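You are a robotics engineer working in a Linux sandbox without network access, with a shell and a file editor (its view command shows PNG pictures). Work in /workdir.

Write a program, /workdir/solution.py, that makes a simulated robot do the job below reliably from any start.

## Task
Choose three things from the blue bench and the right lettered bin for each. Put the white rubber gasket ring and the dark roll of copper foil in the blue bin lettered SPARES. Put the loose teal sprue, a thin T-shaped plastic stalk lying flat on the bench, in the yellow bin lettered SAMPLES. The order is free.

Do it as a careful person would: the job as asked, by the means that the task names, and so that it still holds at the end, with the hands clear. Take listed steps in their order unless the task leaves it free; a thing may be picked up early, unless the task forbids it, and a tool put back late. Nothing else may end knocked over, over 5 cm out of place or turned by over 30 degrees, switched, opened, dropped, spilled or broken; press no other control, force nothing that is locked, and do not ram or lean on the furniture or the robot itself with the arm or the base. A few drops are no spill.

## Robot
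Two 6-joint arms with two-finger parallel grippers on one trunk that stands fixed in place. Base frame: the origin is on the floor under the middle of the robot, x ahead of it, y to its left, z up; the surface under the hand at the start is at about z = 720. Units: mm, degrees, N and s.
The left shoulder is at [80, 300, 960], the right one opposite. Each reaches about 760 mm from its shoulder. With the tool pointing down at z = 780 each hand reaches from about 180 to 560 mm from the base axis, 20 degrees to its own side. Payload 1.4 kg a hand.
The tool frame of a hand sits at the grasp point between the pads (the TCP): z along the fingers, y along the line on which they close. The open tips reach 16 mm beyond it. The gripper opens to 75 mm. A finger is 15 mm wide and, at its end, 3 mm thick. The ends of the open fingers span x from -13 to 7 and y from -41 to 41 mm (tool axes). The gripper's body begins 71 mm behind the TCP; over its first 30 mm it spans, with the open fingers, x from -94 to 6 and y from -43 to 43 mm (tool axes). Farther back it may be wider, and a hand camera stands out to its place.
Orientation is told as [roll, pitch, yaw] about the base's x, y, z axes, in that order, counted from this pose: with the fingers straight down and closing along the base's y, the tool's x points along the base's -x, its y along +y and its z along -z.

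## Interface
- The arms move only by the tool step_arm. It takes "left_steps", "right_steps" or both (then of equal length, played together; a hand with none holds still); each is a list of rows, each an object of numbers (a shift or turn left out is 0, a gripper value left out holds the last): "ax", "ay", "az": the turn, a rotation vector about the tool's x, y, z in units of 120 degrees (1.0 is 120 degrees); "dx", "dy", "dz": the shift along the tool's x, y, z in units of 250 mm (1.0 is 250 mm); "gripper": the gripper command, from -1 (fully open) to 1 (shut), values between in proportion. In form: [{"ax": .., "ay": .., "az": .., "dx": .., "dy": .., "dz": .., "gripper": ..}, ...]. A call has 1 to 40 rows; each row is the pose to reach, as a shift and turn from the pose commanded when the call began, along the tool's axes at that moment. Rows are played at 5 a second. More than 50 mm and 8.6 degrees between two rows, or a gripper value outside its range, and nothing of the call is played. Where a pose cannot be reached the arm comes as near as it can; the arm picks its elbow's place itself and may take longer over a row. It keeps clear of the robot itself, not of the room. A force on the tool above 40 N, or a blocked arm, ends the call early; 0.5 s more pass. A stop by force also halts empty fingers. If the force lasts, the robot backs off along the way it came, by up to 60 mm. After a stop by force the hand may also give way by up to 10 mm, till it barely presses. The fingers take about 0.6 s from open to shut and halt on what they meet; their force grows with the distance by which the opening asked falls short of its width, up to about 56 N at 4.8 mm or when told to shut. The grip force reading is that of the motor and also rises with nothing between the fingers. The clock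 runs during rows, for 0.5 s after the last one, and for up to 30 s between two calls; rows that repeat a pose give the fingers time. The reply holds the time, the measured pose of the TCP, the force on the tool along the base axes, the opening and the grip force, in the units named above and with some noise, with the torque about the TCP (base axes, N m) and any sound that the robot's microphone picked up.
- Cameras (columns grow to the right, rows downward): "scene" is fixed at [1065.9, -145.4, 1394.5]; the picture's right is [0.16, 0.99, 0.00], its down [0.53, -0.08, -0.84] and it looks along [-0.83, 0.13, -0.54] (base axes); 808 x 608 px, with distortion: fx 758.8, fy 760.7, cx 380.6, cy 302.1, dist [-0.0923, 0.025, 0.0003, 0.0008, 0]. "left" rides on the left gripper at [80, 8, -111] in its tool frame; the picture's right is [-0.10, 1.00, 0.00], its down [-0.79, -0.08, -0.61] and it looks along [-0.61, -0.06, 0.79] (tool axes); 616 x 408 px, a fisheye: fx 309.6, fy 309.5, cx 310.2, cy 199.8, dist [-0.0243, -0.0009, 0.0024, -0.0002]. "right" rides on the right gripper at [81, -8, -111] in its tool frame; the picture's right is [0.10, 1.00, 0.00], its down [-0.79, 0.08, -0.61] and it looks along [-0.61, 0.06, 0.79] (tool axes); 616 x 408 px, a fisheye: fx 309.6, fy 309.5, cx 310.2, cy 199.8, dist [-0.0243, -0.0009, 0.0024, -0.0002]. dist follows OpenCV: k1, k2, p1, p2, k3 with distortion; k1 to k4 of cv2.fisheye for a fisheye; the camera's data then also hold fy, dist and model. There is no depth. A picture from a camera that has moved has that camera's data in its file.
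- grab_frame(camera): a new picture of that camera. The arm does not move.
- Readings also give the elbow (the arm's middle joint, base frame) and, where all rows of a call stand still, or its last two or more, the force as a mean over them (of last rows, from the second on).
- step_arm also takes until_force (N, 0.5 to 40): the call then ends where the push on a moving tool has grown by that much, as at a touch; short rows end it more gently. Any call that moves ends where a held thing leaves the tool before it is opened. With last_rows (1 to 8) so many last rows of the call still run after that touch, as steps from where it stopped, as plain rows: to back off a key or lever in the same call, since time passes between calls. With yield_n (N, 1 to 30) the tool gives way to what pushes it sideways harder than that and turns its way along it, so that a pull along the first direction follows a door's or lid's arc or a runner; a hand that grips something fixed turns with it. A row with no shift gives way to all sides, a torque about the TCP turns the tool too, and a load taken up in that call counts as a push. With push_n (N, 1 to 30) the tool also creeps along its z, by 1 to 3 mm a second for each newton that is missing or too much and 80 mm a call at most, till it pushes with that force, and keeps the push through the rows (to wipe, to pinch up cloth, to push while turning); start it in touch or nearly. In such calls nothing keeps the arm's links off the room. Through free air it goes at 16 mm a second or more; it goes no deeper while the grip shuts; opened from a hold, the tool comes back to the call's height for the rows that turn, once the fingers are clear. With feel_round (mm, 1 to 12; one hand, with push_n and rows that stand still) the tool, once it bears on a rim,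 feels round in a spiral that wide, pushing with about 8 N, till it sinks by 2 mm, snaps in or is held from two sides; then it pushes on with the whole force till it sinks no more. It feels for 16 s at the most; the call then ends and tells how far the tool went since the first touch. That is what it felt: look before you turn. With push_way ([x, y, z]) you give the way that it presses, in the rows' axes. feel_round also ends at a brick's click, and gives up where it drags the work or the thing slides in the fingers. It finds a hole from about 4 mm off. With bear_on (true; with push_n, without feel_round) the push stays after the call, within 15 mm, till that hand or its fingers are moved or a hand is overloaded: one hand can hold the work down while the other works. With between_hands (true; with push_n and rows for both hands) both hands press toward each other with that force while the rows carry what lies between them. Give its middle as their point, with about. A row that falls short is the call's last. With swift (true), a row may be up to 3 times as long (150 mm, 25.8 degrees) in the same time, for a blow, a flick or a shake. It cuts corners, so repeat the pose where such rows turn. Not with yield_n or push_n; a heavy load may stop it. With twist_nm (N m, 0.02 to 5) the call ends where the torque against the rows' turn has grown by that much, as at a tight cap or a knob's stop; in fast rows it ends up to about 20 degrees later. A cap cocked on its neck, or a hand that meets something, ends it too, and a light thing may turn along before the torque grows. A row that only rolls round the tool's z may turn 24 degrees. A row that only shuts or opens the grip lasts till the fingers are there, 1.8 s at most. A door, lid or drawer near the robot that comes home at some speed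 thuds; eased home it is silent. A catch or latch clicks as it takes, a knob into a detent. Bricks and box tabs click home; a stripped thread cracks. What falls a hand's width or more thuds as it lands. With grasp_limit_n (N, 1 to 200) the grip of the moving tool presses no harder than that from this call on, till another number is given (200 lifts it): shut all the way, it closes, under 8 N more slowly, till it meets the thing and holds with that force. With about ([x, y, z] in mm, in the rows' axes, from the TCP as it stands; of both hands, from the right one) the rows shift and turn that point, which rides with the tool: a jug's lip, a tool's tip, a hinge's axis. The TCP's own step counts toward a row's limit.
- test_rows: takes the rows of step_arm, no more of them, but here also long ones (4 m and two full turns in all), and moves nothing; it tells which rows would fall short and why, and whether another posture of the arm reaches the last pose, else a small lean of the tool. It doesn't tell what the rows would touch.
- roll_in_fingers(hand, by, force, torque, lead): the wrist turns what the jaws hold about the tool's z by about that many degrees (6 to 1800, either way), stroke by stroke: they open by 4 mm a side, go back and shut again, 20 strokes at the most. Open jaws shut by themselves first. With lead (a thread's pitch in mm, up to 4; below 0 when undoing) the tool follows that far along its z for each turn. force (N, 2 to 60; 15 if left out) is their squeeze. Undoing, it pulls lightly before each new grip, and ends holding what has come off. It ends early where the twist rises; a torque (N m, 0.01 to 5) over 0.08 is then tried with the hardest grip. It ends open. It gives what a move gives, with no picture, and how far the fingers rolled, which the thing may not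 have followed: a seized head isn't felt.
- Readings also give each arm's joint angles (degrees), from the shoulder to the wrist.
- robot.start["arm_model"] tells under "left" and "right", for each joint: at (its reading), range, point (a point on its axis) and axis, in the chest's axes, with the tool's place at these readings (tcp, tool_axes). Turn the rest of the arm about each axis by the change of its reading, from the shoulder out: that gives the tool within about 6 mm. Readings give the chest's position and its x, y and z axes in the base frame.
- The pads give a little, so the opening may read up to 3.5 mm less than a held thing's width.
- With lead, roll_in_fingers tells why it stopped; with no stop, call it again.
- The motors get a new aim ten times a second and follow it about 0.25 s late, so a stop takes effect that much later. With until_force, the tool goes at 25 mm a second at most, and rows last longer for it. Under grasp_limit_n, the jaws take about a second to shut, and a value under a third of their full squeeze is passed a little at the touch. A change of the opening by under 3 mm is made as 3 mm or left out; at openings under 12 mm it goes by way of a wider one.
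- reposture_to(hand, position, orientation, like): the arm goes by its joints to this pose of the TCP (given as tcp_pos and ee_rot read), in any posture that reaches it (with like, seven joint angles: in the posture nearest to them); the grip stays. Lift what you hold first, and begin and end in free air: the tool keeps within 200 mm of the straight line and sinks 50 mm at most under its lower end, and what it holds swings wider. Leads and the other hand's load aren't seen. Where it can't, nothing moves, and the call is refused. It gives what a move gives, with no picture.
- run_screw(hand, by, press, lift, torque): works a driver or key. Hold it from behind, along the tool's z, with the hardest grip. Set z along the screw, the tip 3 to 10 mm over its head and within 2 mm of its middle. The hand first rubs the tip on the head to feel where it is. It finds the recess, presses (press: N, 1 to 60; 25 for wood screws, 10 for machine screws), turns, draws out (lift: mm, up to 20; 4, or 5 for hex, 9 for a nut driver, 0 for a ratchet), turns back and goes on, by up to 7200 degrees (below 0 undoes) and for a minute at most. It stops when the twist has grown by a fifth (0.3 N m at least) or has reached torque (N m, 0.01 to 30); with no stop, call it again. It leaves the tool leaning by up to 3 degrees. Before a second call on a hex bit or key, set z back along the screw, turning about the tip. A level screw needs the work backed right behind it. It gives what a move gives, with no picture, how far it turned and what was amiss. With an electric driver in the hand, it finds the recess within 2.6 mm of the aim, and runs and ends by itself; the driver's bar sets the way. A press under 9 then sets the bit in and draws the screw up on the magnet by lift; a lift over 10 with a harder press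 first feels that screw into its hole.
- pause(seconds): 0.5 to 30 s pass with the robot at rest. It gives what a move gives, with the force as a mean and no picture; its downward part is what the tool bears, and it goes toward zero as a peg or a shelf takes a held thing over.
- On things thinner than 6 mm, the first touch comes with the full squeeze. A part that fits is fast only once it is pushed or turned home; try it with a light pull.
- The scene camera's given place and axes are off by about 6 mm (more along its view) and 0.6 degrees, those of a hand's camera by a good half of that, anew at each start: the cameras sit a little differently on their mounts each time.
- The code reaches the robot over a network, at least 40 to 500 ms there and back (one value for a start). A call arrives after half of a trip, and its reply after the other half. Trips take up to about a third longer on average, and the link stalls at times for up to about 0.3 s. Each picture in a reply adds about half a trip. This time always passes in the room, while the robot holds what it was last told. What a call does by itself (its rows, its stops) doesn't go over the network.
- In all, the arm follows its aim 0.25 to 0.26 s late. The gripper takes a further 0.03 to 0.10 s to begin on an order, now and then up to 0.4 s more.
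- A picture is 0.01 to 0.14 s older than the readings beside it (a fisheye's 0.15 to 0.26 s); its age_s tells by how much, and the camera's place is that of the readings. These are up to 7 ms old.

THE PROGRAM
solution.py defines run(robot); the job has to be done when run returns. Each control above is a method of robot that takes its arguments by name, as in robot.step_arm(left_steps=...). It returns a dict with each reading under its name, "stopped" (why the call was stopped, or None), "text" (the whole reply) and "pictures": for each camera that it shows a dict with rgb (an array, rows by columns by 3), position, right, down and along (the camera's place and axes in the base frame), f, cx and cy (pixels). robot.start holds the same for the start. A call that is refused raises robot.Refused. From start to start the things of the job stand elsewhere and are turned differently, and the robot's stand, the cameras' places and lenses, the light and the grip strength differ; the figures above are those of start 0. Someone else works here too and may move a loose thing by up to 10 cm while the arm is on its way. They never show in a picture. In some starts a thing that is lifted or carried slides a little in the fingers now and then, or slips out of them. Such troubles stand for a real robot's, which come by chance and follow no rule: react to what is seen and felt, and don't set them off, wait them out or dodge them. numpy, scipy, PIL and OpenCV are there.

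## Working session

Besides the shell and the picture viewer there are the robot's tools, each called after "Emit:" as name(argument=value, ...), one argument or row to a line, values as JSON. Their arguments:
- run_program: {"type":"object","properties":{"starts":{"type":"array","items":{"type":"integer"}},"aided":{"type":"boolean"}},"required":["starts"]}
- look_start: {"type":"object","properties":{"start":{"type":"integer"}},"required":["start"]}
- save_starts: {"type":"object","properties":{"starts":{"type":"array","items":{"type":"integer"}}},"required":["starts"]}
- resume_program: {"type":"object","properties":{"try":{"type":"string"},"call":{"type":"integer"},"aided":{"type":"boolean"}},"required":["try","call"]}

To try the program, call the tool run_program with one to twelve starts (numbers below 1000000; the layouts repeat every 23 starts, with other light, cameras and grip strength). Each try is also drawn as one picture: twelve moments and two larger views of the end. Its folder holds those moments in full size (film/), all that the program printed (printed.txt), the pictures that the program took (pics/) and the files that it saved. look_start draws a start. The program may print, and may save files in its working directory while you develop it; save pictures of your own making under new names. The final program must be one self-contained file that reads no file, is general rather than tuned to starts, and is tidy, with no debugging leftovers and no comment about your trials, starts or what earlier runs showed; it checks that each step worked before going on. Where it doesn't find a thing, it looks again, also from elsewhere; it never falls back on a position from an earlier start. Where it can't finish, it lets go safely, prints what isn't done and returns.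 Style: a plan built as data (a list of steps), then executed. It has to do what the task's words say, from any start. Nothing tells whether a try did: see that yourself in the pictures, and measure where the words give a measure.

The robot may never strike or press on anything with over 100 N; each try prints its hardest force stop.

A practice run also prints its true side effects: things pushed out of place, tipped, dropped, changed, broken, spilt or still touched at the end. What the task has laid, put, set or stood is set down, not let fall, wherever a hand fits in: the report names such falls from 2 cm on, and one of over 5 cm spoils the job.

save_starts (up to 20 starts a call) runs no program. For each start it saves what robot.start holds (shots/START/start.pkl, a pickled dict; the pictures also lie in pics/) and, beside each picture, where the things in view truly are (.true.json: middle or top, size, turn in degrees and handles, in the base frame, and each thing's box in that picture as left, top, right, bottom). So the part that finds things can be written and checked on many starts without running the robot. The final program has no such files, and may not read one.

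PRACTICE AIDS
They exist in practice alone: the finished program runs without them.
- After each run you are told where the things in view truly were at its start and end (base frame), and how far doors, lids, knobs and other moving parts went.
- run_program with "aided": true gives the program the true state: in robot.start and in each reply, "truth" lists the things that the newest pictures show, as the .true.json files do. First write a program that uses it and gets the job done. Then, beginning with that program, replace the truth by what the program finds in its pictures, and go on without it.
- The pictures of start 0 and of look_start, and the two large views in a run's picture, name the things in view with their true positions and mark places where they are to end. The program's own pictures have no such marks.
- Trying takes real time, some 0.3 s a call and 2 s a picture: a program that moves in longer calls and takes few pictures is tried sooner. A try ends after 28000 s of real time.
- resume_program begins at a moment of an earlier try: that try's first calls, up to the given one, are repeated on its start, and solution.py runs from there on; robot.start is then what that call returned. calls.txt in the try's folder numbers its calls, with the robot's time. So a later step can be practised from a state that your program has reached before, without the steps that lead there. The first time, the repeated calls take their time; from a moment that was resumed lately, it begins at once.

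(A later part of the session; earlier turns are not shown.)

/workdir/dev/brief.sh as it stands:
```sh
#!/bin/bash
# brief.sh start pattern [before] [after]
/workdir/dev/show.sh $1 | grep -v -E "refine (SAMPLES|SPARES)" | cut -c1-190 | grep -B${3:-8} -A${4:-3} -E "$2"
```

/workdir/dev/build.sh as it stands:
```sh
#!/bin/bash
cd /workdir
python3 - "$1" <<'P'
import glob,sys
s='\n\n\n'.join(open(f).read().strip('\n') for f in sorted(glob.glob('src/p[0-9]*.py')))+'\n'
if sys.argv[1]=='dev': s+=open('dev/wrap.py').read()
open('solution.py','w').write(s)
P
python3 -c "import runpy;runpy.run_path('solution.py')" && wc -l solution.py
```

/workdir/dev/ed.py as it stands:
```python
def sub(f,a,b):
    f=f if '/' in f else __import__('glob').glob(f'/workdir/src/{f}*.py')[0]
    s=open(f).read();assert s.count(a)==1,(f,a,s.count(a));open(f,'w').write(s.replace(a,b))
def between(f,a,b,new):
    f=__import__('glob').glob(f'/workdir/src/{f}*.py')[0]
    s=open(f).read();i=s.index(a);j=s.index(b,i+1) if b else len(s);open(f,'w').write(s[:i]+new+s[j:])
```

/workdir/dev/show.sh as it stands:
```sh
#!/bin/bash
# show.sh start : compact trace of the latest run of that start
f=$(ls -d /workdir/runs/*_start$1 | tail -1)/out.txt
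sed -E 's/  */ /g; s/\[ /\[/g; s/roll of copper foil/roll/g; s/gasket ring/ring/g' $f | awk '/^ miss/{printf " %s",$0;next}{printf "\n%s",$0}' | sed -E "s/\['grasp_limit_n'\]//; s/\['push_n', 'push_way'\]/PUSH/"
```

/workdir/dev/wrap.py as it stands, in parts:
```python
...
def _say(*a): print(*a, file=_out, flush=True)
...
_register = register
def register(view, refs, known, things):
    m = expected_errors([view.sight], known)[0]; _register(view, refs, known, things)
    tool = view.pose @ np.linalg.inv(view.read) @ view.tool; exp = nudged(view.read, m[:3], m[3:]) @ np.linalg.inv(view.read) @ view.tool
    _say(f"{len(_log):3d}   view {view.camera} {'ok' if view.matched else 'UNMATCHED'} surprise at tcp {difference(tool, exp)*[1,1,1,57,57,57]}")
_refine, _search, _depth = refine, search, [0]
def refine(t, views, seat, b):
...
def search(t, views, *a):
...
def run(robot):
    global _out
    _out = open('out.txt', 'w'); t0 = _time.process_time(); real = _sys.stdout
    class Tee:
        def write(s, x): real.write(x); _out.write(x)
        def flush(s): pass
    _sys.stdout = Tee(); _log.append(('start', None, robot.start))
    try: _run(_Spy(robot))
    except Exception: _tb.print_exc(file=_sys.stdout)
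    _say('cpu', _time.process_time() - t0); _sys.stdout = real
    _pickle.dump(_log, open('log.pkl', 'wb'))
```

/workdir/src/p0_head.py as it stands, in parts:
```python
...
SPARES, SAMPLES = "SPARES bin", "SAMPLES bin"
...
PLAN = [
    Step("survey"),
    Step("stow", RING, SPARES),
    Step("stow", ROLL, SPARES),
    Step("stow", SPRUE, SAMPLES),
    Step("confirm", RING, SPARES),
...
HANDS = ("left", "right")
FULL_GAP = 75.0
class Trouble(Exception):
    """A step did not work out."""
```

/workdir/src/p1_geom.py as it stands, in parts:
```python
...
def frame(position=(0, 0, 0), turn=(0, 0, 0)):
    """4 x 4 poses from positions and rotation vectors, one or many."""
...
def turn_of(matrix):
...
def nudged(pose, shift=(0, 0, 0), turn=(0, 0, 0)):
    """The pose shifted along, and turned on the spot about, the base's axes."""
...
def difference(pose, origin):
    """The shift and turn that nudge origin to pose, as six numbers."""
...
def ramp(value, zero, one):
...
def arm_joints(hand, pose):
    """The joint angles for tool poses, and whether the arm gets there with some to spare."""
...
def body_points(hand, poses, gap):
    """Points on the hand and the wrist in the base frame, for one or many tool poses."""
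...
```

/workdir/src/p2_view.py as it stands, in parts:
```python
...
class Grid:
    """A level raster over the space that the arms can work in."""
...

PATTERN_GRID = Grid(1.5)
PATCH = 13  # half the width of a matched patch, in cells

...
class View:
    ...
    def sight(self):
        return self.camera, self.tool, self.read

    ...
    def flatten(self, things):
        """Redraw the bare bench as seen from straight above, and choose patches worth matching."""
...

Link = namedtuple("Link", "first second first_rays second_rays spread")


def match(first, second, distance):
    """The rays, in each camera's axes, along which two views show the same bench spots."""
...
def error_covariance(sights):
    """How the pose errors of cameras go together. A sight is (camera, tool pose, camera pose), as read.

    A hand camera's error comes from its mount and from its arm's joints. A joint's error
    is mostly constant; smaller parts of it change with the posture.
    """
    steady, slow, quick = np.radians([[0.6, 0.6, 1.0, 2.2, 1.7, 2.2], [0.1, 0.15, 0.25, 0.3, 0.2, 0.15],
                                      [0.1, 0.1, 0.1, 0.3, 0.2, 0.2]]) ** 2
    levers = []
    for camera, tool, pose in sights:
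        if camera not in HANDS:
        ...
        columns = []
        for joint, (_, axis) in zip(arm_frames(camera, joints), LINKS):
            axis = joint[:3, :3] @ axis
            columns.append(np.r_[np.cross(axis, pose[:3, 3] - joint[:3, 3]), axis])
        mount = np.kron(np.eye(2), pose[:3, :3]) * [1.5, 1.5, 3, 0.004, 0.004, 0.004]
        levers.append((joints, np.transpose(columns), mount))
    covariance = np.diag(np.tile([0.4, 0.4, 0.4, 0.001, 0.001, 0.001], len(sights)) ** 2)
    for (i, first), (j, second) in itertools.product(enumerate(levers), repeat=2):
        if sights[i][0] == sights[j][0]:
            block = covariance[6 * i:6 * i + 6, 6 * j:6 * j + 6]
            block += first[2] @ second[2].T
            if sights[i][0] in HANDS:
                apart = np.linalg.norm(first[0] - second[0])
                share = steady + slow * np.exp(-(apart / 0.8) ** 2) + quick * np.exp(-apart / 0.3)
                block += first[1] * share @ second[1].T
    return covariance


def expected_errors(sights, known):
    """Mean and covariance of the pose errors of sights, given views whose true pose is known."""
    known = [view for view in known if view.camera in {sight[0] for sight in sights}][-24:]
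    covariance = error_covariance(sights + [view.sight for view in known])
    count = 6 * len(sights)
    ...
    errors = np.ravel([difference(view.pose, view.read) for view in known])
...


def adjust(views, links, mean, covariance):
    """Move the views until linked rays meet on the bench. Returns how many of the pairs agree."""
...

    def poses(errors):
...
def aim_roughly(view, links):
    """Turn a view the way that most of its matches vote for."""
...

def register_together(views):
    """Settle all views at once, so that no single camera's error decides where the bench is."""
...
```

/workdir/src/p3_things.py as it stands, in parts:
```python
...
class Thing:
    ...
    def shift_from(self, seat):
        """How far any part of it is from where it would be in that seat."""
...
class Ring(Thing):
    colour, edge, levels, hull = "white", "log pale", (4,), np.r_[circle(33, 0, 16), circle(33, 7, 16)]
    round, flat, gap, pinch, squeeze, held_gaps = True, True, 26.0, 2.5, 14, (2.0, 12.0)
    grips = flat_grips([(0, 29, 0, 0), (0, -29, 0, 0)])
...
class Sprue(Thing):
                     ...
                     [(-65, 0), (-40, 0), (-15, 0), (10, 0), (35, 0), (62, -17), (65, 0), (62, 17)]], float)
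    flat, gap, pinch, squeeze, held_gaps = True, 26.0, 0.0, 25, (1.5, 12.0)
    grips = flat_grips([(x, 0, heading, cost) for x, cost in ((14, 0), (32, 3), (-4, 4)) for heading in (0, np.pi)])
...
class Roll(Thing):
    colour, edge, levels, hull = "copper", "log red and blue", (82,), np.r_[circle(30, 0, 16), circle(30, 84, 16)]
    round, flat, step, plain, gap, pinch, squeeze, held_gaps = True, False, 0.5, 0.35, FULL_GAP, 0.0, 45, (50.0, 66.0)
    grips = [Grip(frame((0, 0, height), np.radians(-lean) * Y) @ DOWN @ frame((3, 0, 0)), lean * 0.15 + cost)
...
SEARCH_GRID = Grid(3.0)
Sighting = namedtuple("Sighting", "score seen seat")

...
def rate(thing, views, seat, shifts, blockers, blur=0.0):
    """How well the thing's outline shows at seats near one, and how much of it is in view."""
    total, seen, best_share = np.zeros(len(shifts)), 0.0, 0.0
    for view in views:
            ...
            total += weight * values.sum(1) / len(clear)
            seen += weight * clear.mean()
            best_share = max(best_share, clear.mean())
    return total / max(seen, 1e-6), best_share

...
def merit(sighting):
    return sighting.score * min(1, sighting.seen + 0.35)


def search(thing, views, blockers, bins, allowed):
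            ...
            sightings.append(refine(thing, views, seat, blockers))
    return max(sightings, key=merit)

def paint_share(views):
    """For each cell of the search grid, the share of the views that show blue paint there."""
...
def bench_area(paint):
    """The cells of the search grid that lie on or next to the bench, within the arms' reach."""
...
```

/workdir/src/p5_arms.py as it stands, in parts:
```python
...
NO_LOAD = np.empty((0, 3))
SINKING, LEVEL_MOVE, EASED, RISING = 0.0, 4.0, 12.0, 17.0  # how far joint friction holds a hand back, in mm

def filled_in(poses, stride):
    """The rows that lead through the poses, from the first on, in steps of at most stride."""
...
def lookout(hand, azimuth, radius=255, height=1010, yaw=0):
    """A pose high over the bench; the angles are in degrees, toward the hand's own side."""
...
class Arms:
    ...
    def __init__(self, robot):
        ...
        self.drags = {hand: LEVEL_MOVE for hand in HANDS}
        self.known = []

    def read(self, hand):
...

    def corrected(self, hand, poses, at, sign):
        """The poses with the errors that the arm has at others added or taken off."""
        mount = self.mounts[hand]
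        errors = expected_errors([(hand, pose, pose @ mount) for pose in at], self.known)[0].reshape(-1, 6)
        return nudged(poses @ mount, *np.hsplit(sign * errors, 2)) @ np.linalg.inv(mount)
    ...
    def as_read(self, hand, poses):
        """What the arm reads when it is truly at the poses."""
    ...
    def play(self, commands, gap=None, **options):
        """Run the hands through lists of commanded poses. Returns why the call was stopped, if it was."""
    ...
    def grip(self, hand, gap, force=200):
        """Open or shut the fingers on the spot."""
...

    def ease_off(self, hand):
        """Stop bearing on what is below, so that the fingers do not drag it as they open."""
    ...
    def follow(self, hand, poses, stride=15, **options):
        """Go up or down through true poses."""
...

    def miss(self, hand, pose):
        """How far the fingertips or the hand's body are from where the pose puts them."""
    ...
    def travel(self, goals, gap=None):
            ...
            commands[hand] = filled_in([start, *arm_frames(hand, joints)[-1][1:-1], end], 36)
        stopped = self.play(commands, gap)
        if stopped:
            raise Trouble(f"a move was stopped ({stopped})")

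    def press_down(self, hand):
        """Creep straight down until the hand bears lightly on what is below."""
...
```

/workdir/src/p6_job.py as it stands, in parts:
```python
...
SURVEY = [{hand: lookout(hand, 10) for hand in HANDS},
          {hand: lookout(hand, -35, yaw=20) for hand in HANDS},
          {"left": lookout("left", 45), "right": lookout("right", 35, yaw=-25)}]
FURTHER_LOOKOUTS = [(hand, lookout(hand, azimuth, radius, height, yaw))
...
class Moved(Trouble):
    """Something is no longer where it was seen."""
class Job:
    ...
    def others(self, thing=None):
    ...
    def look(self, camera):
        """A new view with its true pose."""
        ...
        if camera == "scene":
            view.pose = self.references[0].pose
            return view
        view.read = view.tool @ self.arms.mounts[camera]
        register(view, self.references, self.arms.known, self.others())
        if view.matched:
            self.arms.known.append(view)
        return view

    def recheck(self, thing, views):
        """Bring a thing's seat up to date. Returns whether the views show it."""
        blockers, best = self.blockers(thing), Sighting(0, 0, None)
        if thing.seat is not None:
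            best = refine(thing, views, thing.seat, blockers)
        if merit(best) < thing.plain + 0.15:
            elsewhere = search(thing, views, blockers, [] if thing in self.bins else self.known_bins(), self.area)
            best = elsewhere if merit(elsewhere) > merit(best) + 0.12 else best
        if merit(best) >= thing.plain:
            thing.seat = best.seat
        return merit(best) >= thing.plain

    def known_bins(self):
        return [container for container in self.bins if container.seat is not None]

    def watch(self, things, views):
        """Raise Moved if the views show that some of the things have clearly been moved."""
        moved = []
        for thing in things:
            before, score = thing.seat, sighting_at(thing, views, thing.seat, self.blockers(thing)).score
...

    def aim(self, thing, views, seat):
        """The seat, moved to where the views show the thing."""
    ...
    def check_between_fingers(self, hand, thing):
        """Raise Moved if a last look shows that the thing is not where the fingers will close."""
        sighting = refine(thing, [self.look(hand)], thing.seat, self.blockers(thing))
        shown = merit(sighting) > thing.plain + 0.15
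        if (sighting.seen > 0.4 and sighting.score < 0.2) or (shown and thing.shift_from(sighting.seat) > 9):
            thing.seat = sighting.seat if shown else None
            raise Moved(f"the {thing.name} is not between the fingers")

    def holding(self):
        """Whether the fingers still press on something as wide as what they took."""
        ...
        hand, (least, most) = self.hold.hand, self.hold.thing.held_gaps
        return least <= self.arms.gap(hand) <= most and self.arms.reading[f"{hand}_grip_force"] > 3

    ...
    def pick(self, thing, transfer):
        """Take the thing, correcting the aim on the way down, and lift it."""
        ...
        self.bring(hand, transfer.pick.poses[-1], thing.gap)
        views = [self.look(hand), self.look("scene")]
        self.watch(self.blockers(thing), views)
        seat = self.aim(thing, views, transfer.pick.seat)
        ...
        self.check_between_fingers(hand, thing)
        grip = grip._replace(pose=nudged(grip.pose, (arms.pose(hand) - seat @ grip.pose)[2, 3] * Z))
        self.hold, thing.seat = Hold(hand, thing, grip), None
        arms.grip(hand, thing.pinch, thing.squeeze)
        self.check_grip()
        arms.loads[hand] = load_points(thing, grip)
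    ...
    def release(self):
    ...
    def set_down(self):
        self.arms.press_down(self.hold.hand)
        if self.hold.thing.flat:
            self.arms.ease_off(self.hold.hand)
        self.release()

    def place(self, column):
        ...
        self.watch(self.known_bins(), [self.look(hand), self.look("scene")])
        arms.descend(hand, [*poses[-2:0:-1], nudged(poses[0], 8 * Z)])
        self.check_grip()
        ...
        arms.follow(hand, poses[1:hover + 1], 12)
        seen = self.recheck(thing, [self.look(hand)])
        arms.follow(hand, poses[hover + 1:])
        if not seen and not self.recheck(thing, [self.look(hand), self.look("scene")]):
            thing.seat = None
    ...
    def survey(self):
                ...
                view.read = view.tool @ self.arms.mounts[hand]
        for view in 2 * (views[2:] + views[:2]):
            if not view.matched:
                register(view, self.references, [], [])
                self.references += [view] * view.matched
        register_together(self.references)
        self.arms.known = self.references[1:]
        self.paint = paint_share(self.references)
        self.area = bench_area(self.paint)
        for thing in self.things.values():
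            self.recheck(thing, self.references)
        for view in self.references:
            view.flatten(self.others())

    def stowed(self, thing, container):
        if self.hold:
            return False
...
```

```bash
cd /workdir && for s in $(seq 210 221); do echo $s $(dev/show.sh $s | grep -E " 2.5 " | grep -oE "w[0-9.]+ g[0-9.]+") "unmatched" $(dev/show.sh $s | grep -c UNMATCHED) of $(dev/show.sh $s | grep -c " view "); done; dev/show.sh 218 | grep -E " view |bin" | cut -c1-140 | head -40; dev/show.sh 213 | grep -B3 -A1 "Trying" | cut -c1-150 | grep -v "refine S"; python3 dev/pic.py 218 41 44 48 51
```

```text
210 w4.0 g12.4 w74.9 g0.0 unmatched 5 of 24
211 w3.4 g21.1 unmatched 6 of 24
212 w2.6 g28.3 w25.8 g0.0 unmatched 17 of 35
213 w4.2 g11.0 w74.6 g0.1 unmatched 3 of 28
214 w3.1 g22.2 w59.1 g38.7 unmatched 4 of 27
215 w4.5 g10.2 w4.4 g9.6 unmatched 4 of 24
216 w0.0 g36.5 w4.3 g10.0 w58.9 g45.7 w58.9 g45.8 w0.0 g36.2 unmatched 1 of 27
217 unmatched 0 of 6
218 w3.9 g7.8 w3.9 g7.9 w26.0 g0.1 unmatched 11 of 30
219 w4.1 g13.9 unmatched 0 of 18
220 w3.0 g25.8 unmatched 12 of 38
221 w3.2 g7.9 unmatched 1 of 19
 12 view left ok surprise at tcp [2.3 13.6 0.1 2.2 0.3 -3. ]
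 12 view right ok surprise at tcp [-4. 21.3 2.2 3.8 -2.4 1.8]
 12 view left ok surprise at tcp [3.3 1. 0.9 -1. 1.3 -3.1]
 12 view right ok surprise at tcp [-3.6 0.2 4.1 -0.6 -4.9 1.8]
 12 view left ok surprise at tcp [2.3 7.7 2.1 0.5 1.6 -3.3]
 12 view right ok surprise at tcp [-0.8 6.5 3.7 1.2 -4.6 1.9]
 search SAMPLES bin 7 0.77/1.00 [508.7 -352.1 720. 70.9]
 search SPARES bin 7 0.70/1.00 [478.6 106.9 720. -173.1]
 SURVEY SAMPLES bin [11.7 5.9] 0.9
 SURVEY SPARES bin [2.6 3.9] 0.9
 15 view left ok surprise at tcp [-2.1 0.2 0.1 -0. 0.1 0.2]
 refine SAMPLES bin ['l', 's'] 0.74/1.00 [506.5 -351.1 720. 71.2] shift [-2.2 0.9 0. 0.3]
 refine SPARES bin ['l', 's'] 0.78/1.00 [478.9 106.4 720. -173. ] shift [0.3 -0.5 0. 0.1]
 20 view left ok surprise at tcp [1.1 -0.8 0. -0.2 -0.2 -0.1]
 23 view left ok surprise at tcp [1. 0.2 0.7 0. -0.1 0.1]
 27 view left ok surprise at tcp [1.9 3.7 0.8 0.6 -0.2 0.1]
 refine SAMPLES bin ['l', 's'] 0.76/1.00 [506.5 -351.1 720. 71.1] shift [-2.2 1. 0. 0.2]
 refine SPARES bin ['l', 's'] 0.83/0.84 [479.2 106.7 720. -172.7] shift [0.6 -0.2 0. 0.4]
 TRUTH spares bin [478.0, 97.0, 782.0] 94.0 0
 37 view left UNMATCHED surprise at tcp [0. 0. 0. 0. 0. 0.]
 41 view right UNMATCHED surprise at tcp [0. 0. 0. 0. 0. 0.]
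 refine SAMPLES bin ['r', 's'] 0.74/1.00 [506.3 -351.5 720. 71.1] shift [-2.4 0.6 0. 0.2]
 refine SPARES bin ['r', 's'] 0.61/0.85 [490.7 101.1 720. -175.3] shift [12.1 -5.7 0. -2.2]
Trying again, as the SPARES bin moved
 44 view right UNMATCHED surprise at tcp [0. 0. 0. 0. 0. 0.]
 refine SAMPLES bin ['r', 's'] 0.75/1.00 [506.3 -351.4 720. 71.1] shift [-2.4 0.6 0. 0.2]
 refine SPARES bin ['r', 's'] 0.60/0.80 [493. 100.6 720. -175.5] shift [2.2 -0.5 0. -0.2]
 48 view right UNMATCHED surprise at tcp [0. 0. 0. 0. 0. 0.]
 51 view right UNMATCHED surprise at tcp [0. 0. 0. 0. 0. 0.]
 55 view left ok surprise at tcp [0.1 -0.3 0. -0.1 -0. 0.1]
 56 view right ok surprise at tcp [0.2 -0.5 0.5 -0. -0.1 0. ]
 58 view right UNMATCHED surprise at tcp [0. 0. 0. 0. 0. 0.]
 refine SAMPLES bin ['r', 's'] 0.74/1.00 [506.3 -351.5 720. 71.2] shift [-2.4 0.6 0. 0.3]
 refine SPARES bin ['r', 's'] 0.43/0.80 [485.5 99.6 720. -175. ] shift [-5.2 -1.6 0. 0.4]
 search SPARES bin 2 0.57/0.81 [490.7 101.4 720. -174.5]
 62 view right UNMATCHED surprise at tcp [0. 0. 0. 0. 0. 0.]
 65 view right UNMATCHED surprise at tcp [0. 0. 0. 0. 0. 0.]
 69 view right UNMATCHED surprise at tcp [0. 0. 0. 0. 0. 0.]
 refine SAMPLES bin ['r', 's'] 0.82/1.00 [506.4 -352. 720. 71.7] shift [-2.3 0.1 0. 0.8]
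 refine SPARES bin ['r', 's'] 0.67/0.89 [480.7 99.5 720. -174.9] shift [-10. -1.7 0. 0.4]
 refine roll ['l'] 0.87/1.00 [448.1 19.4 720. 0. ] shift [-8.5 -9.7 0. 0. ]
Trying again, as the roll has moved
 PLAN roll left cost 20 lean 24 tilt 0 from [445.4 18.6 780.8] to [506.3 204.4 784.8] seat [507.3 201.8 724. -69.1]
--
 refine roll ['l'] 0.84/1.00 [455.5 30.5 720. 0. ] shift [7.4 11.1 0. 0. ]
Trying again, as the roll has moved
 PLAN roll left cost 20 lean 16 tilt 0 from [454.8 33.3 789.2] to [502.7 213.9 793.2] seat [503.7 211.2 724. -69.1]
--
 50 view left ok surprise at tcp [1.5 1.6 -1.7 0.3 -0.2 0.2]
 refine roll ['l'] 0.00/1.00 [455.8 30.4 720. 0. ] shift [0. 0. 0. 0.]
 search roll 1 0.89/0.88 [372.7 43.4 720. 0. ]
Trying again, as the roll has moved
 51 122.3 l n 6 at[459.5 33.7 899.4] lag[-0.1 0.6 10.6 -1.1 0.6 -0.4] F[-0.2, 0.0, -2.6] w74.6 g0.1   miss [0.9 -0.3 0.3 -0. -0.1 -0.1]
```

View /workdir/view/a.png

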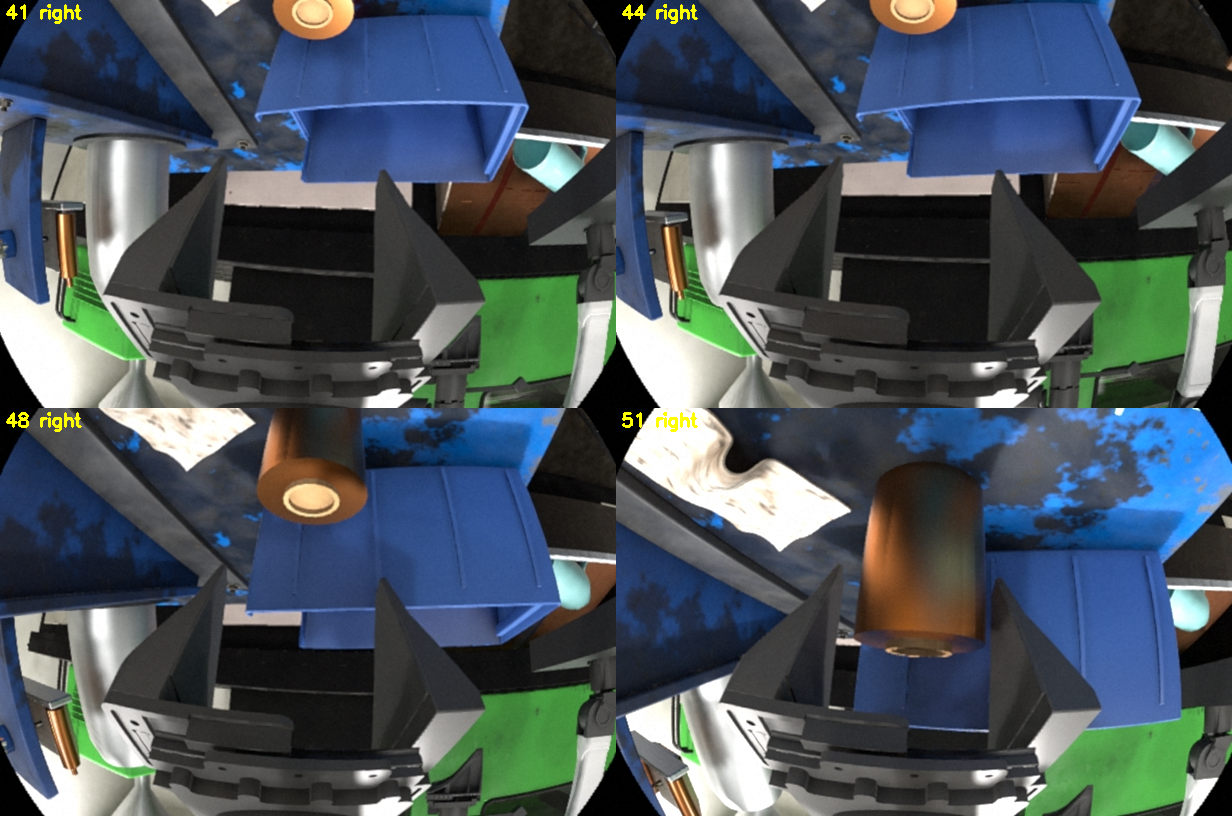

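```bash
cd /workdir && cat > dev/t32.py <<'E'
import glob,re,sys,numpy as np
np.set_printoptions(precision=1,suppress=True,linewidth=200)
def arr(s): return np.array(s.replace(',',' ').split(),float)
for f in sorted(glob.glob(f'/workdir/runs/{sys.argv[1]}*/out.txt')):
    est={};off={};plan={};true={};out=[]
    for line in open(f):
        m=re.match(r'\s*search (SAMPLES|SPARES) bin 7 \S+ \[(.*?)\]',line)
        if m: est[m[1]]=arr(m[2])
        m=re.match(r'\s*SURVEY (SAMPLES|SPARES) bin \[(.*?)\] (\S+)',line)
        if m: off[m[1]]=np.r_[arr(m[2]),float(m[3])]
        m=re.match(r'\s*PLAN (gasket|roll|sprue).*? (left|right) cost (\d+) lean (\S+).* seat \[(.*?)\]',line)
        if m: plan[m[1]]=(m[2][0],m[4],arr(m[5]))
        m=re.match(r'\s*TRUTH (gasket ring|roll|plastic sprue).*?\[(.*?)\]',line)
        if m: true[{'gasket ring':'gasket','roll':'roll','plastic sprue':'sprue'}[m[1]]]=arr(m[2])
    for n,b in (('gasket','SPARES'),('roll','SPARES'),('sprue','SAMPLES')):
        if n in plan and n in true and b in off:
            h,lean,seat=plan[n];e=true[n][:2]+off[b][:2]-seat[:2]
            out.append(f'{n} {h}{lean:>3} {str(e):14}')
    print(f.split('/')[-2],' '.join(out))
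E
python3 dev/t32.py 008; dev/brief.sh 218 "TRUTH spares" 16 1 | grep -v TRUTH.ring; dev/show.sh 213 | grep -E "^ ?(3[6-9]|4[0-9]) " | cut -c1-130
```

```text
008_start210 gasket l-10 [ 1.9 -1.8]    roll l 30 [7.2 0.7]      sprue r 10 [-1.4 -0.8]   
008_start211 gasket l-10 [3.5 4.6]      roll l 24 [7.3 9.7]      sprue r 10 [-3.8  2.5]   
008_start212 gasket l-10 [ 1.5 -4.2]    sprue r  0 [10.9  9. ]   
008_start213 gasket l-20 [8.2 0.5]      roll l 24 [4.  1.1]      sprue r  0 [-0.8  5.5]   
008_start214 gasket l-10 [-6.7 -1.9]    roll l 30 [ 1.5 -2.9]    sprue r 10 [-6.2 -2.8]   
008_start215 gasket l-10 [1.3 2.8]      roll l 30 [ 0.3 -6.1]    sprue r 10 [-3. -2.]     
008_start216 gasket l-10 [ 1.6 -2.2]    roll l 24 [-2.2 -3.1]    sprue r  0 [-3.6  0.5]   
008_start217 
008_start218 gasket l 20 [ 3.  -7.3]    roll r 36 [-7.6  3.5]    sprue r  0 [-3.7 -0.6]   
008_start219 gasket l-10 [8.7 0.7]      roll l 36 [  14.9 -254.2]
008_start220 gasket l-10 [  1.4 -11. ]  roll l 36 [ 3.2 -1. ]    sprue r 20 [-2. -2.]     
008_start221 gasket l 30 [-0.9  0.7]    sprue r 10 [-6. -4.]     
 25 67.8 l n17 at[391.2 346. 900.1] lag[2. 0.3 10.4 0.4 -0.8 0. ] F[0.7, -1.0, -2.8] w3.9 g6.9   miss [-0. 0.8 3.7 0.1 0.1 0.2]
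 26 71.1 l n12 at[531.1 122.7 912.6] lag[-0.3 -0.4 0.1 0.3 0.3 0.1] F[-8.0, 3.8, -1.3] w3.9 g7.4 
 27 view left ok surprise at tcp [1.9 3.7 0.8 0.6 -0.2 0.1]
 29 74.8 l n 8 at[531.2 124.7 863.2] lag[-2. -2.5 -4.8 0.2 0.7 0.2] F[-6.6, 2.4, 1.1] w3.9 g7.9   miss [0.4 2.5 0.9 0.2 -0.1 -0. ]
 30 76.9 l n 6 at[531.1 121. 822.3] lag[-2.2 -1.2 -4.7 0.1 0.9 0.2] F[-0.5, 0.8, 2.3] w3.9 g7.2   miss [0.3 -1.2 -0.1 0.1 -0.2 -0.1]
 31 79.0 l n 6 at[532.3 121.1 782.2] lag[-3.7 -0. -4.5 0. 0.8 -0. ] F[-0.2, -0.6, 2.1] w3.9 g7.4   miss [1.5 -1.1 -0.2 0.1 0.1 0.2]
 32 80.9 l n 5 at[530.5 122.3 751.5] lag[-3.4 -0.1 -5.6 -0. 0.7 -0.1] F[-0.4, -0.5, 0.4] w3.9 g7.2   miss [-0.3 0.1 1.1 0. 0.1 0. ]
 33 83.4 l n 8 at[530.5 121.5 742.2] lag[-3.4 -0.1 -5.6 -0. 0.7 -0.1] F[-4.2, 0.8, 5.4] w3.9 g7.9 PUSH 
 34 84.4 l n 1 at[531.7 122. 743.4] lag[-0.9 -2. 5.1 -0.3 -0.2 -0.1] F[6.3, -3.1, 0.8] w3.9 g8.3 
 TRUTH spares bin [478.0, 97.0, 782.0] 94.0 0
 35 86.1 l n 3 at[531.2 123.8 743. ] lag[-0.4 -3.8 5.6 -1. -0.1 -0.3] F[-1.1, 0.8, 1.3] w26.0 g0.0 26.0  
 36 view left ok surprise at tcp [-0.1 0.4 -0.1 0.1 0.1 0.1]
 37 84.2 l n12 at[435.2 164.5 905.3] lag[-2.3 1.2 6.7 -0.8 0.8 -0.2] F[5.2, -1.4, -0.5] w26.3 g0.0   miss [0. -1.9 1. 0.6 -0.1 -0.
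 38 90.3 l n18 at[455. 31.6 957.6] lag[0.9 0.3 -1.8 -0.2 1.2 -0.7] F[2.3, -0.5, 0.9] w74.6 g0.0 75.0 
 39 view left UNMATCHED surprise at tcp [0. 0. 0. 0. 0. 0.]
 41 97.2 l n18 at[445.4 18.3 933.3] lag[0.1 0.3 7.6 -0.9 0.4 0.1] F[2.6, -1.2, 0.4] w74.6 g0.0 75.0 
 42 view left ok surprise at tcp [-0.8 3.1 -3.7 0.8 0.5 0.1]
 44 106.9 l n18 at[453.5 31.3 957. ] lag[1.4 2. -0.3 -0.3 1.8 -0.2] F[-10.0, 4.7, -3.4] w74.6 g0.0 75.0 
 45 view left ok surprise at tcp [5.3 4.8 -2.4 0.7 -0.9 0.2]
 47 113.1 l n 4 at[455.3 33.6 927.3] lag[0.1 2.3 -2.4 -0.5 2.1 -0.3] F[-1.4, 0.3, 1.3] w74.6 g0.1   miss [0.3 0.5 -1.9 0.4 0. 0. ]
 48 115.4 l n 6 at[456.8 32.9 889.3] lag[-1.6 2.7 -2.6 -0.5 1.7 -0.3] F[0.7, -1.2, 1.3] w74.6 g0.0   miss [1.7 -0.2 0.1 0. 0.4 0. 
 49 117.8 l n 6 at[457.3 32.4 852.7] lag[-3.8 3.5 -6.1 -0.2 1.7 -0.5] F[0.0, 0.0, 1.5] w74.6 g0.0   miss [2.2 -0.8 3.5 -0.3 -0. 0.
```

```bash
cd /workdir && cat > dev/e3.py <<'E'
import sys;sys.path.insert(0,'dev')
from ed import *
# light records of matched views
sub('p2','''Link = namedtuple("Link", "first second first_rays second_rays spread")
''','''Link = namedtuple("Link", "first second first_rays second_rays spread")
Fix = namedtuple("Fix", "sight pose")  # a sight and the true pose of its camera
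''')
between('p2','def expected_errors','def adjust','''def expected_errors(sights, fixes):
    """Mean and covariance of the pose errors of sights, given earlier fixes."""
    fixes = [fix for fix in fixes if fix.sight.camera in {sight.camera for sight in sights}]
    fixes = fixes[:6] + fixes[6:][-18:]
    covariance = error_covariance(sights + [fix.sight for fix in fixes])
    count = 6 * len(sights)
    gain = np.linalg.solve(covariance[count:, count:], covariance[count:, :count]).T
    errors = np.ravel([difference(fix.pose, fix.sight.read) for fix in fixes])
    return gain @ errors, covariance[:count, :count] - gain @ covariance[count:, :count]


''')
sub('p2','''PATTERN_GRID = Grid(1.5)
''','''Sight = namedtuple("Sight", "camera tool read")  # a camera, and the poses of its tool and itself as read
PATTERN_GRID = Grid(1.5)
''')
sub('p2','return self.camera, self.tool, self.read','return Sight(self.camera, self.tool, self.read)')
sub('p2','''    """How the pose errors of cameras go together. A sight is (camera, tool pose, camera pose), as read.
''','''    """How the pose errors of cameras go together.
''')
sub('p2','''        if sights[i][0] == sights[j][0]:''','''        if sights[i].camera == sights[j].camera:''')
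sub('p2','''            if sights[i][0] in HANDS:''','''            if sights[i].camera in HANDS:''')
between('p2','def register(view','def register_together','''def register(view, references, fixes, things):
    """Find a hand view's true pose from the bench pattern; failing that, take the expected one."""
    mean, covariance = expected_errors([view.sight], fixes)
    expected = nudged(view.read, mean[:3], mean[3:])
    calibrated = any(fix.sight.camera == view.camera for fix in fixes)
    if not calibrated:
        covariance += np.diag([8, 8, 5, 0.01, 0.01, 0.01]) ** 2
    for rough_reach in (0, 30) if calibrated else (60,):
        view.pose = expected
        view.flatten(things)
        references = sorted(references, key=lambda other: -sum(other.usable[tuple(s)] for s in view.spots))[:5]
        if rough_reach:
            links = [match(view, other, rough_reach) for other in references]
            aim_roughly(view, links)
            adjust([view], links, mean, covariance)
            view.flatten(things)
        links = [match(view, other, 12) for other in references]
        agreeing = adjust([view], links, mean, covariance)
        surprise = difference(view.pose, view.read) - mean
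        view.matched = (agreeing >= max(12, 0.35 * sum(len(link.spread) for link in links))
                        and surprise @ np.linalg.solve(covariance, surprise) < 150)
        if view.matched:
            return
    view.pose = expected


''')
sub('p5','''        self.known = []
''','''        self.fixes = []
''')
sub('p5','''expected_errors([(hand, pose, pose @ mount) for pose in at], self.known)''','''expected_errors([Sight(hand, pose, pose @ mount) for pose in at], self.fixes)''')
sub('p6','''            view.pose = self.references[0].pose
''','''            view.pose, view.matched = self.references[0].pose, True
''')
sub('p6','''        register(view, self.references, self.arms.known, self.others())
        if view.matched:
            self.arms.known.append(view)
''','''        register(view, self.references, self.arms.fixes, self.others())
        if view.matched:
            self.arms.fixes.append(Fix(view.sight, view.pose))
''')
between('p6','        for view in 2 * (views','    def stowed','''        for view in 2 * (views[2:] + views[:2]):
            if not view.matched:
                register(view, self.references, [], [])
                self.references += [view] * view.matched
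        register_together(self.references)
        self.arms.fixes = [Fix(view.sight, view.pose) for view in self.references[1:]]
        self.paint = paint_share(self.references)
        self.area = bench_area(self.paint)
        for thing in self.things.values():
            self.recheck(thing, self.references)
        for view in self.references:
            view.flatten(self.others())
            view.maps.clear()

''')
sub('p6','''          {"left": lookout("left", 45), "right": lookout("right", 35, yaw=-25)}]''','''          {"left": lookout("left", 45), "right": lookout("right", 35, yaw=-25)},
          {"left": lookout("left", 15, 400, 940, -75), "right": lookout("right", -30, 400, 940, 75)},
          {"left": lookout("left", -30, 400, 940, 75), "right": lookout("right", 15, 400, 940, -75)}]''')
# sightings
sub('p3','''Sighting = namedtuple("Sighting", "score seen seat")''','''Sighting = namedtuple("Sighting", "score seen seat")  # seen adds up the share of the thing that each view shows''')
sub('p3','''    total, seen, best_share = np.zeros(len(shifts)), 0.0, 0.0''','''    total, weights, seen = np.zeros(len(shifts)), 0.0, 0.0''')
sub('p3','''            seen += weight * clear.mean()
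            best_share = max(best_share, clear.mean())
    return total / max(seen, 1e-6), best_share''','''            weights += weight * clear.mean()
            seen += clear.mean()
    return total / max(weights, 1e-6), seen''')
sub('p3','''    return sighting.score * min(1, sighting.seen + 0.35)
''','''    """The score of a sighting where the thing was expected, less if little of it is in view."""
    return sighting.score * min(1, sighting.seen + 0.35)


def merit_unexpected(sighting):
    """The score of a sighting in a new place, less if no second view bears it out."""
    return merit(sighting) * (0.65 + 0.35 * ramp(sighting.seen, 1.0, 1.6))
''')
sub('p3','''    return max(sightings, key=merit)''','''    return max(sightings, key=merit_unexpected)''')
between('p6','    def recheck','    def known_bins','''    def recheck(self, thing, views):
        """Bring a thing's seat up to date. Returns whether the views show it."""
        blockers, near = self.blockers(thing), Sighting(0, 0, None)
        if thing.seat is not None:
            near = refine(thing, views, thing.seat, blockers)
        if merit(near) < thing.plain + 0.15:
            elsewhere = search(thing, views, blockers, [] if thing in self.bins else self.known_bins(), self.area)
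            if merit_unexpected(elsewhere) > max(merit(near) + 0.1, thing.plain):
                thing.seat = elsewhere.seat
                return True
        if merit(near) >= thing.plain:
            thing.seat = near.seat
        return merit(near) >= thing.plain

''')
sub('p6','''        moved = []
        for thing in things:''','''        moved, views = [], [view for view in views if view.matched]
        for thing in things:''')
between('p6','    def aim(self','    def holding','''    def aim(self, thing, view, seat):
        """The seat, corrected to where a hand's view shows the thing. Raises Moved if it has left."""
        sighting = refine(thing, [view], thing.seat, self.blockers(thing))
        if merit(sighting) >= thing.plain + 0.15:
            thing.seat = sighting.seat
        elif sighting.seen < 0.4 or sighting.score > 0.25:
            self.watch([thing], [view, self.look("scene")])
        elif not self.recheck(thing, [view, self.look("scene")]):
            thing.seat = None
            raise Moved(f"the {thing.name} is not where it was")
        if thing.shift_from(seat) > 20:
            raise Moved(f"the {thing.name} moved")
        return frame(thing.seat[:3, 3], turn_of(seat if thing.round else thing.seat))

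''')
between('p6','        views = [self.look(hand), self.look("scene")]\n        self.watch(self.blockers','        grip = grip._replace','''        view = self.look(hand)
        self.watch(self.blockers(thing), [view, self.look("scene")])
        seat = self.aim(thing, view, transfer.pick.seat)
        arms.descend(hand, seat @ column[-2:hover - 1:-1])
        seat = self.aim(thing, self.look(hand), seat)
        if thing.flat:
            arms.descend(hand, seat @ [*column[hover - 1:0:-1], nudged(column[0], 5 * Z)])
            arms.press_down(hand)
            self.aim(thing, self.look(hand), seat)
            if thing.shift_from(seat) > 9:
                raise Moved(f"the {thing.name} is not between the fingers")
        else:
            arms.descend(hand, seat @ column[hover - 1:hover - 3:-1])
            seat = self.aim(thing, self.look(hand), seat)
            for pose in column[hover - 3::-1]:
                arms.descend(hand, [seat @ pose])
''')
sub('p6','''        arms.grip(hand, thing.pinch, thing.squeeze)
''','''        for gap in thing.pinches:
            arms.grip(hand, gap, thing.squeeze)
            if arms.squeeze(hand) > 6:
                break
''')
sub('p6','''self.arms.reading[f"{hand}_grip_force"] > 3''','''self.arms.squeeze(hand) > 2.5''')
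sub('p5','''    def corrected(self''','''    def squeeze(self, hand):
        return self.reading[f"{hand}_grip_force"]

    def corrected(self''')
sub('p3','gap, pinch, squeeze, held_gaps = True, True, 26.0, 2.5, 14, (2.0, 12.0)','gap, pinches, squeeze, held_gaps = True, True, 26.0, (4.2, 3.2, 2.2), 14, (1.8, 12.0)')
sub('p3','gap, pinch, squeeze, held_gaps = True, 26.0, 0.0, 25','gap, pinches, squeeze, held_gaps = True, 26.0, (0,), 25')
sub('p3','gap, pinch, squeeze, held_gaps = True, False, 0.5, 0.35, FULL_GAP, 0.0, 45','gap, pinches, squeeze, held_gaps = True, False, 0.5, 0.35, FULL_GAP, (0,), 45')
between('p5','    def ease_off','    def miss','''    def follow(self, hand, poses, stride=15):
        """Go up or down through true poses."""
        path = self.as_read(hand, np.array(poses))
        aims = self.aims(hand, path, RISING if path[-1, 2, 3] > self.read(hand)[2, 3] else SINKING)
        if self.play({hand: filled_in([self.commands[hand], *aims], stride)}):
            raise Trouble(f"the {hand} hand was {self.reading['stopped']}")

    def descend(self, hand, poses):
        """Go down through true poses in short stages, each of which makes good the miss of the last."""
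        for start in range(-(len(poses) % 2), len(poses), 2):
            stage = poses[max(start, 0):start + 2]
            self.follow(hand, stage, 8)
            if self.miss(hand, stage[-1]) > 22 or self.reading[f"{hand}_ft_force"][2] > 9:
                raise Trouble(f"something is in the way of the {hand} hand")

''')
sub('p5','SINKING, LEVEL_MOVE, EASED, RISING = 0.0, 4.0, 12.0, 17.0','SINKING, LEVEL_MOVE, RISING = 0.0, 4.0, 17.0')
sub('p5','''        stopped = self.play(commands, gap)
        if stopped:
            raise Trouble(f"a move was stopped ({stopped})")''','''        if self.play(commands, gap):
            raise Trouble(f"a move was {self.reading['stopped']}")''')
sub('p6','''        self.arms.press_down(self.hold.hand)
        if self.hold.thing.flat:
            self.arms.ease_off(self.hold.hand)
        self.release()
''','''        """Lower the held thing until it rests, and open the fingers without dragging them over the floor."""
        hand = self.hold.hand
        self.arms.press_down(hand)
        if self.hold.thing.flat:
            self.arms.follow(hand, [nudged(self.arms.pose(hand), 2 * Z)])
        self.release()
''')
sub('p6','''        arms.descend(hand, [*poses[-2:0:-1], nudged(poses[0], 8 * Z)])''','''        arms.descend(hand, poses[-2:0:-1])''')
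sub('p6','''        seen = self.recheck(thing, [self.look(hand)])
        arms.follow(hand, poses[hover + 1:])
        if not seen and not''','''        sighting = refine(thing, [self.look(hand)], thing.seat, self.blockers(thing))
        arms.follow(hand, poses[hover + 1:])
        if merit(sighting) >= thing.plain:
            thing.seat = sighting.seat
        elif not''')
sub('dev/wrap.py',"_say('cpu', _time.process_time() - t0)","_say('cpu', _time.process_time() - t0, 'MB', __import__('resource').getrusage(0).ru_maxrss // 1024)")
sub('dev/wrap.py','''    _say(f"{len(_log):3d}   view {view.camera} {'ok' if view.matched else 'UNMATCHED'} surprise at tcp {difference(tool, exp)*[1,1,1,57,57,57]}")''',
'''    c = expected_errors([view.sight], known)[1]; d = difference(view.pose, view.read) - m
    _say(f"{len(_log):3d}   view {view.camera} {'ok' if view.matched else 'UNMATCHED'} surprise at tcp {difference(tool, exp)*[1,1,1,57,57,57]} chi {d @ np.linalg.solve(c, d):.0f}")''')
E
python3 dev/e3.py && dev/build.sh dev && python3 - <<'E'
import sys;sys.path.insert(0,'/workdir/dev')
from lib import *
for P in SURVEY:
    for h,p in P.items(): j,f=arm_joints(h,p);print(h,p[:3,3],np.degrees(j),f)
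    a,b=[body_points(h,p,75.) for h,p in P.items()];print(' apart',np.linalg.norm(a[:,None]-b,axis=-1).min(), 'max x',a[:,0].max(),b[:,0].max())
E
```

```text
1466 solution.py
left [ 311.1  344.3 1010. ] [10.   5.2  2.1 -8.4 -0.  -0. ] True
right [ 311.1 -344.3 1010. ] [-10.    5.2   2.1  -8.4   0.    0. ] True
 apart 564.5984763949822 max x 442.21910983023906 442.21910983023906
left [ 268.9  153.7 1010. ] [-32.1   4.7   2.7  -8.4  -0.1  17.1] True
right [ 268.9 -153.7 1010. ] [ 32.1   4.7   2.7  -8.4   0.1 -17.1] True
 apart 140.98925607910826 max x 394.60303583658504 394.60303583658504
left [ 240.3  480.3 1010. ] [45.   5.2  2.1 -8.4  0.   0. ] True
right [ 268.9 -446.3 1010. ] [-31.4   4.5   3.   -8.4  -0.1  21.4] True
 apart 781.565598406342 max x 349.6648559559201 395.7955160108643
left [446.4 403.5 940. ] [  9.1  32.4 -18.  -14.4  -0.  -69.1] True
right [ 406.4 -100.   940. ] [ 24.1  32.4 -18.  -14.4  -0.  -69.1] True
 apart 321.5692118460577 max x 558.4260762370651 526.0183630074447
left [406.4 100.  940. ] [-24.1  32.4 -18.  -14.4   0.   69.1] True
right [ 446.4 -403.5  940. ] [ -9.1  32.4 -18.  -14.4   0.   69.1] True
 apart 321.5692118460577 max x 526.0183630074447 558.4260762370651
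```

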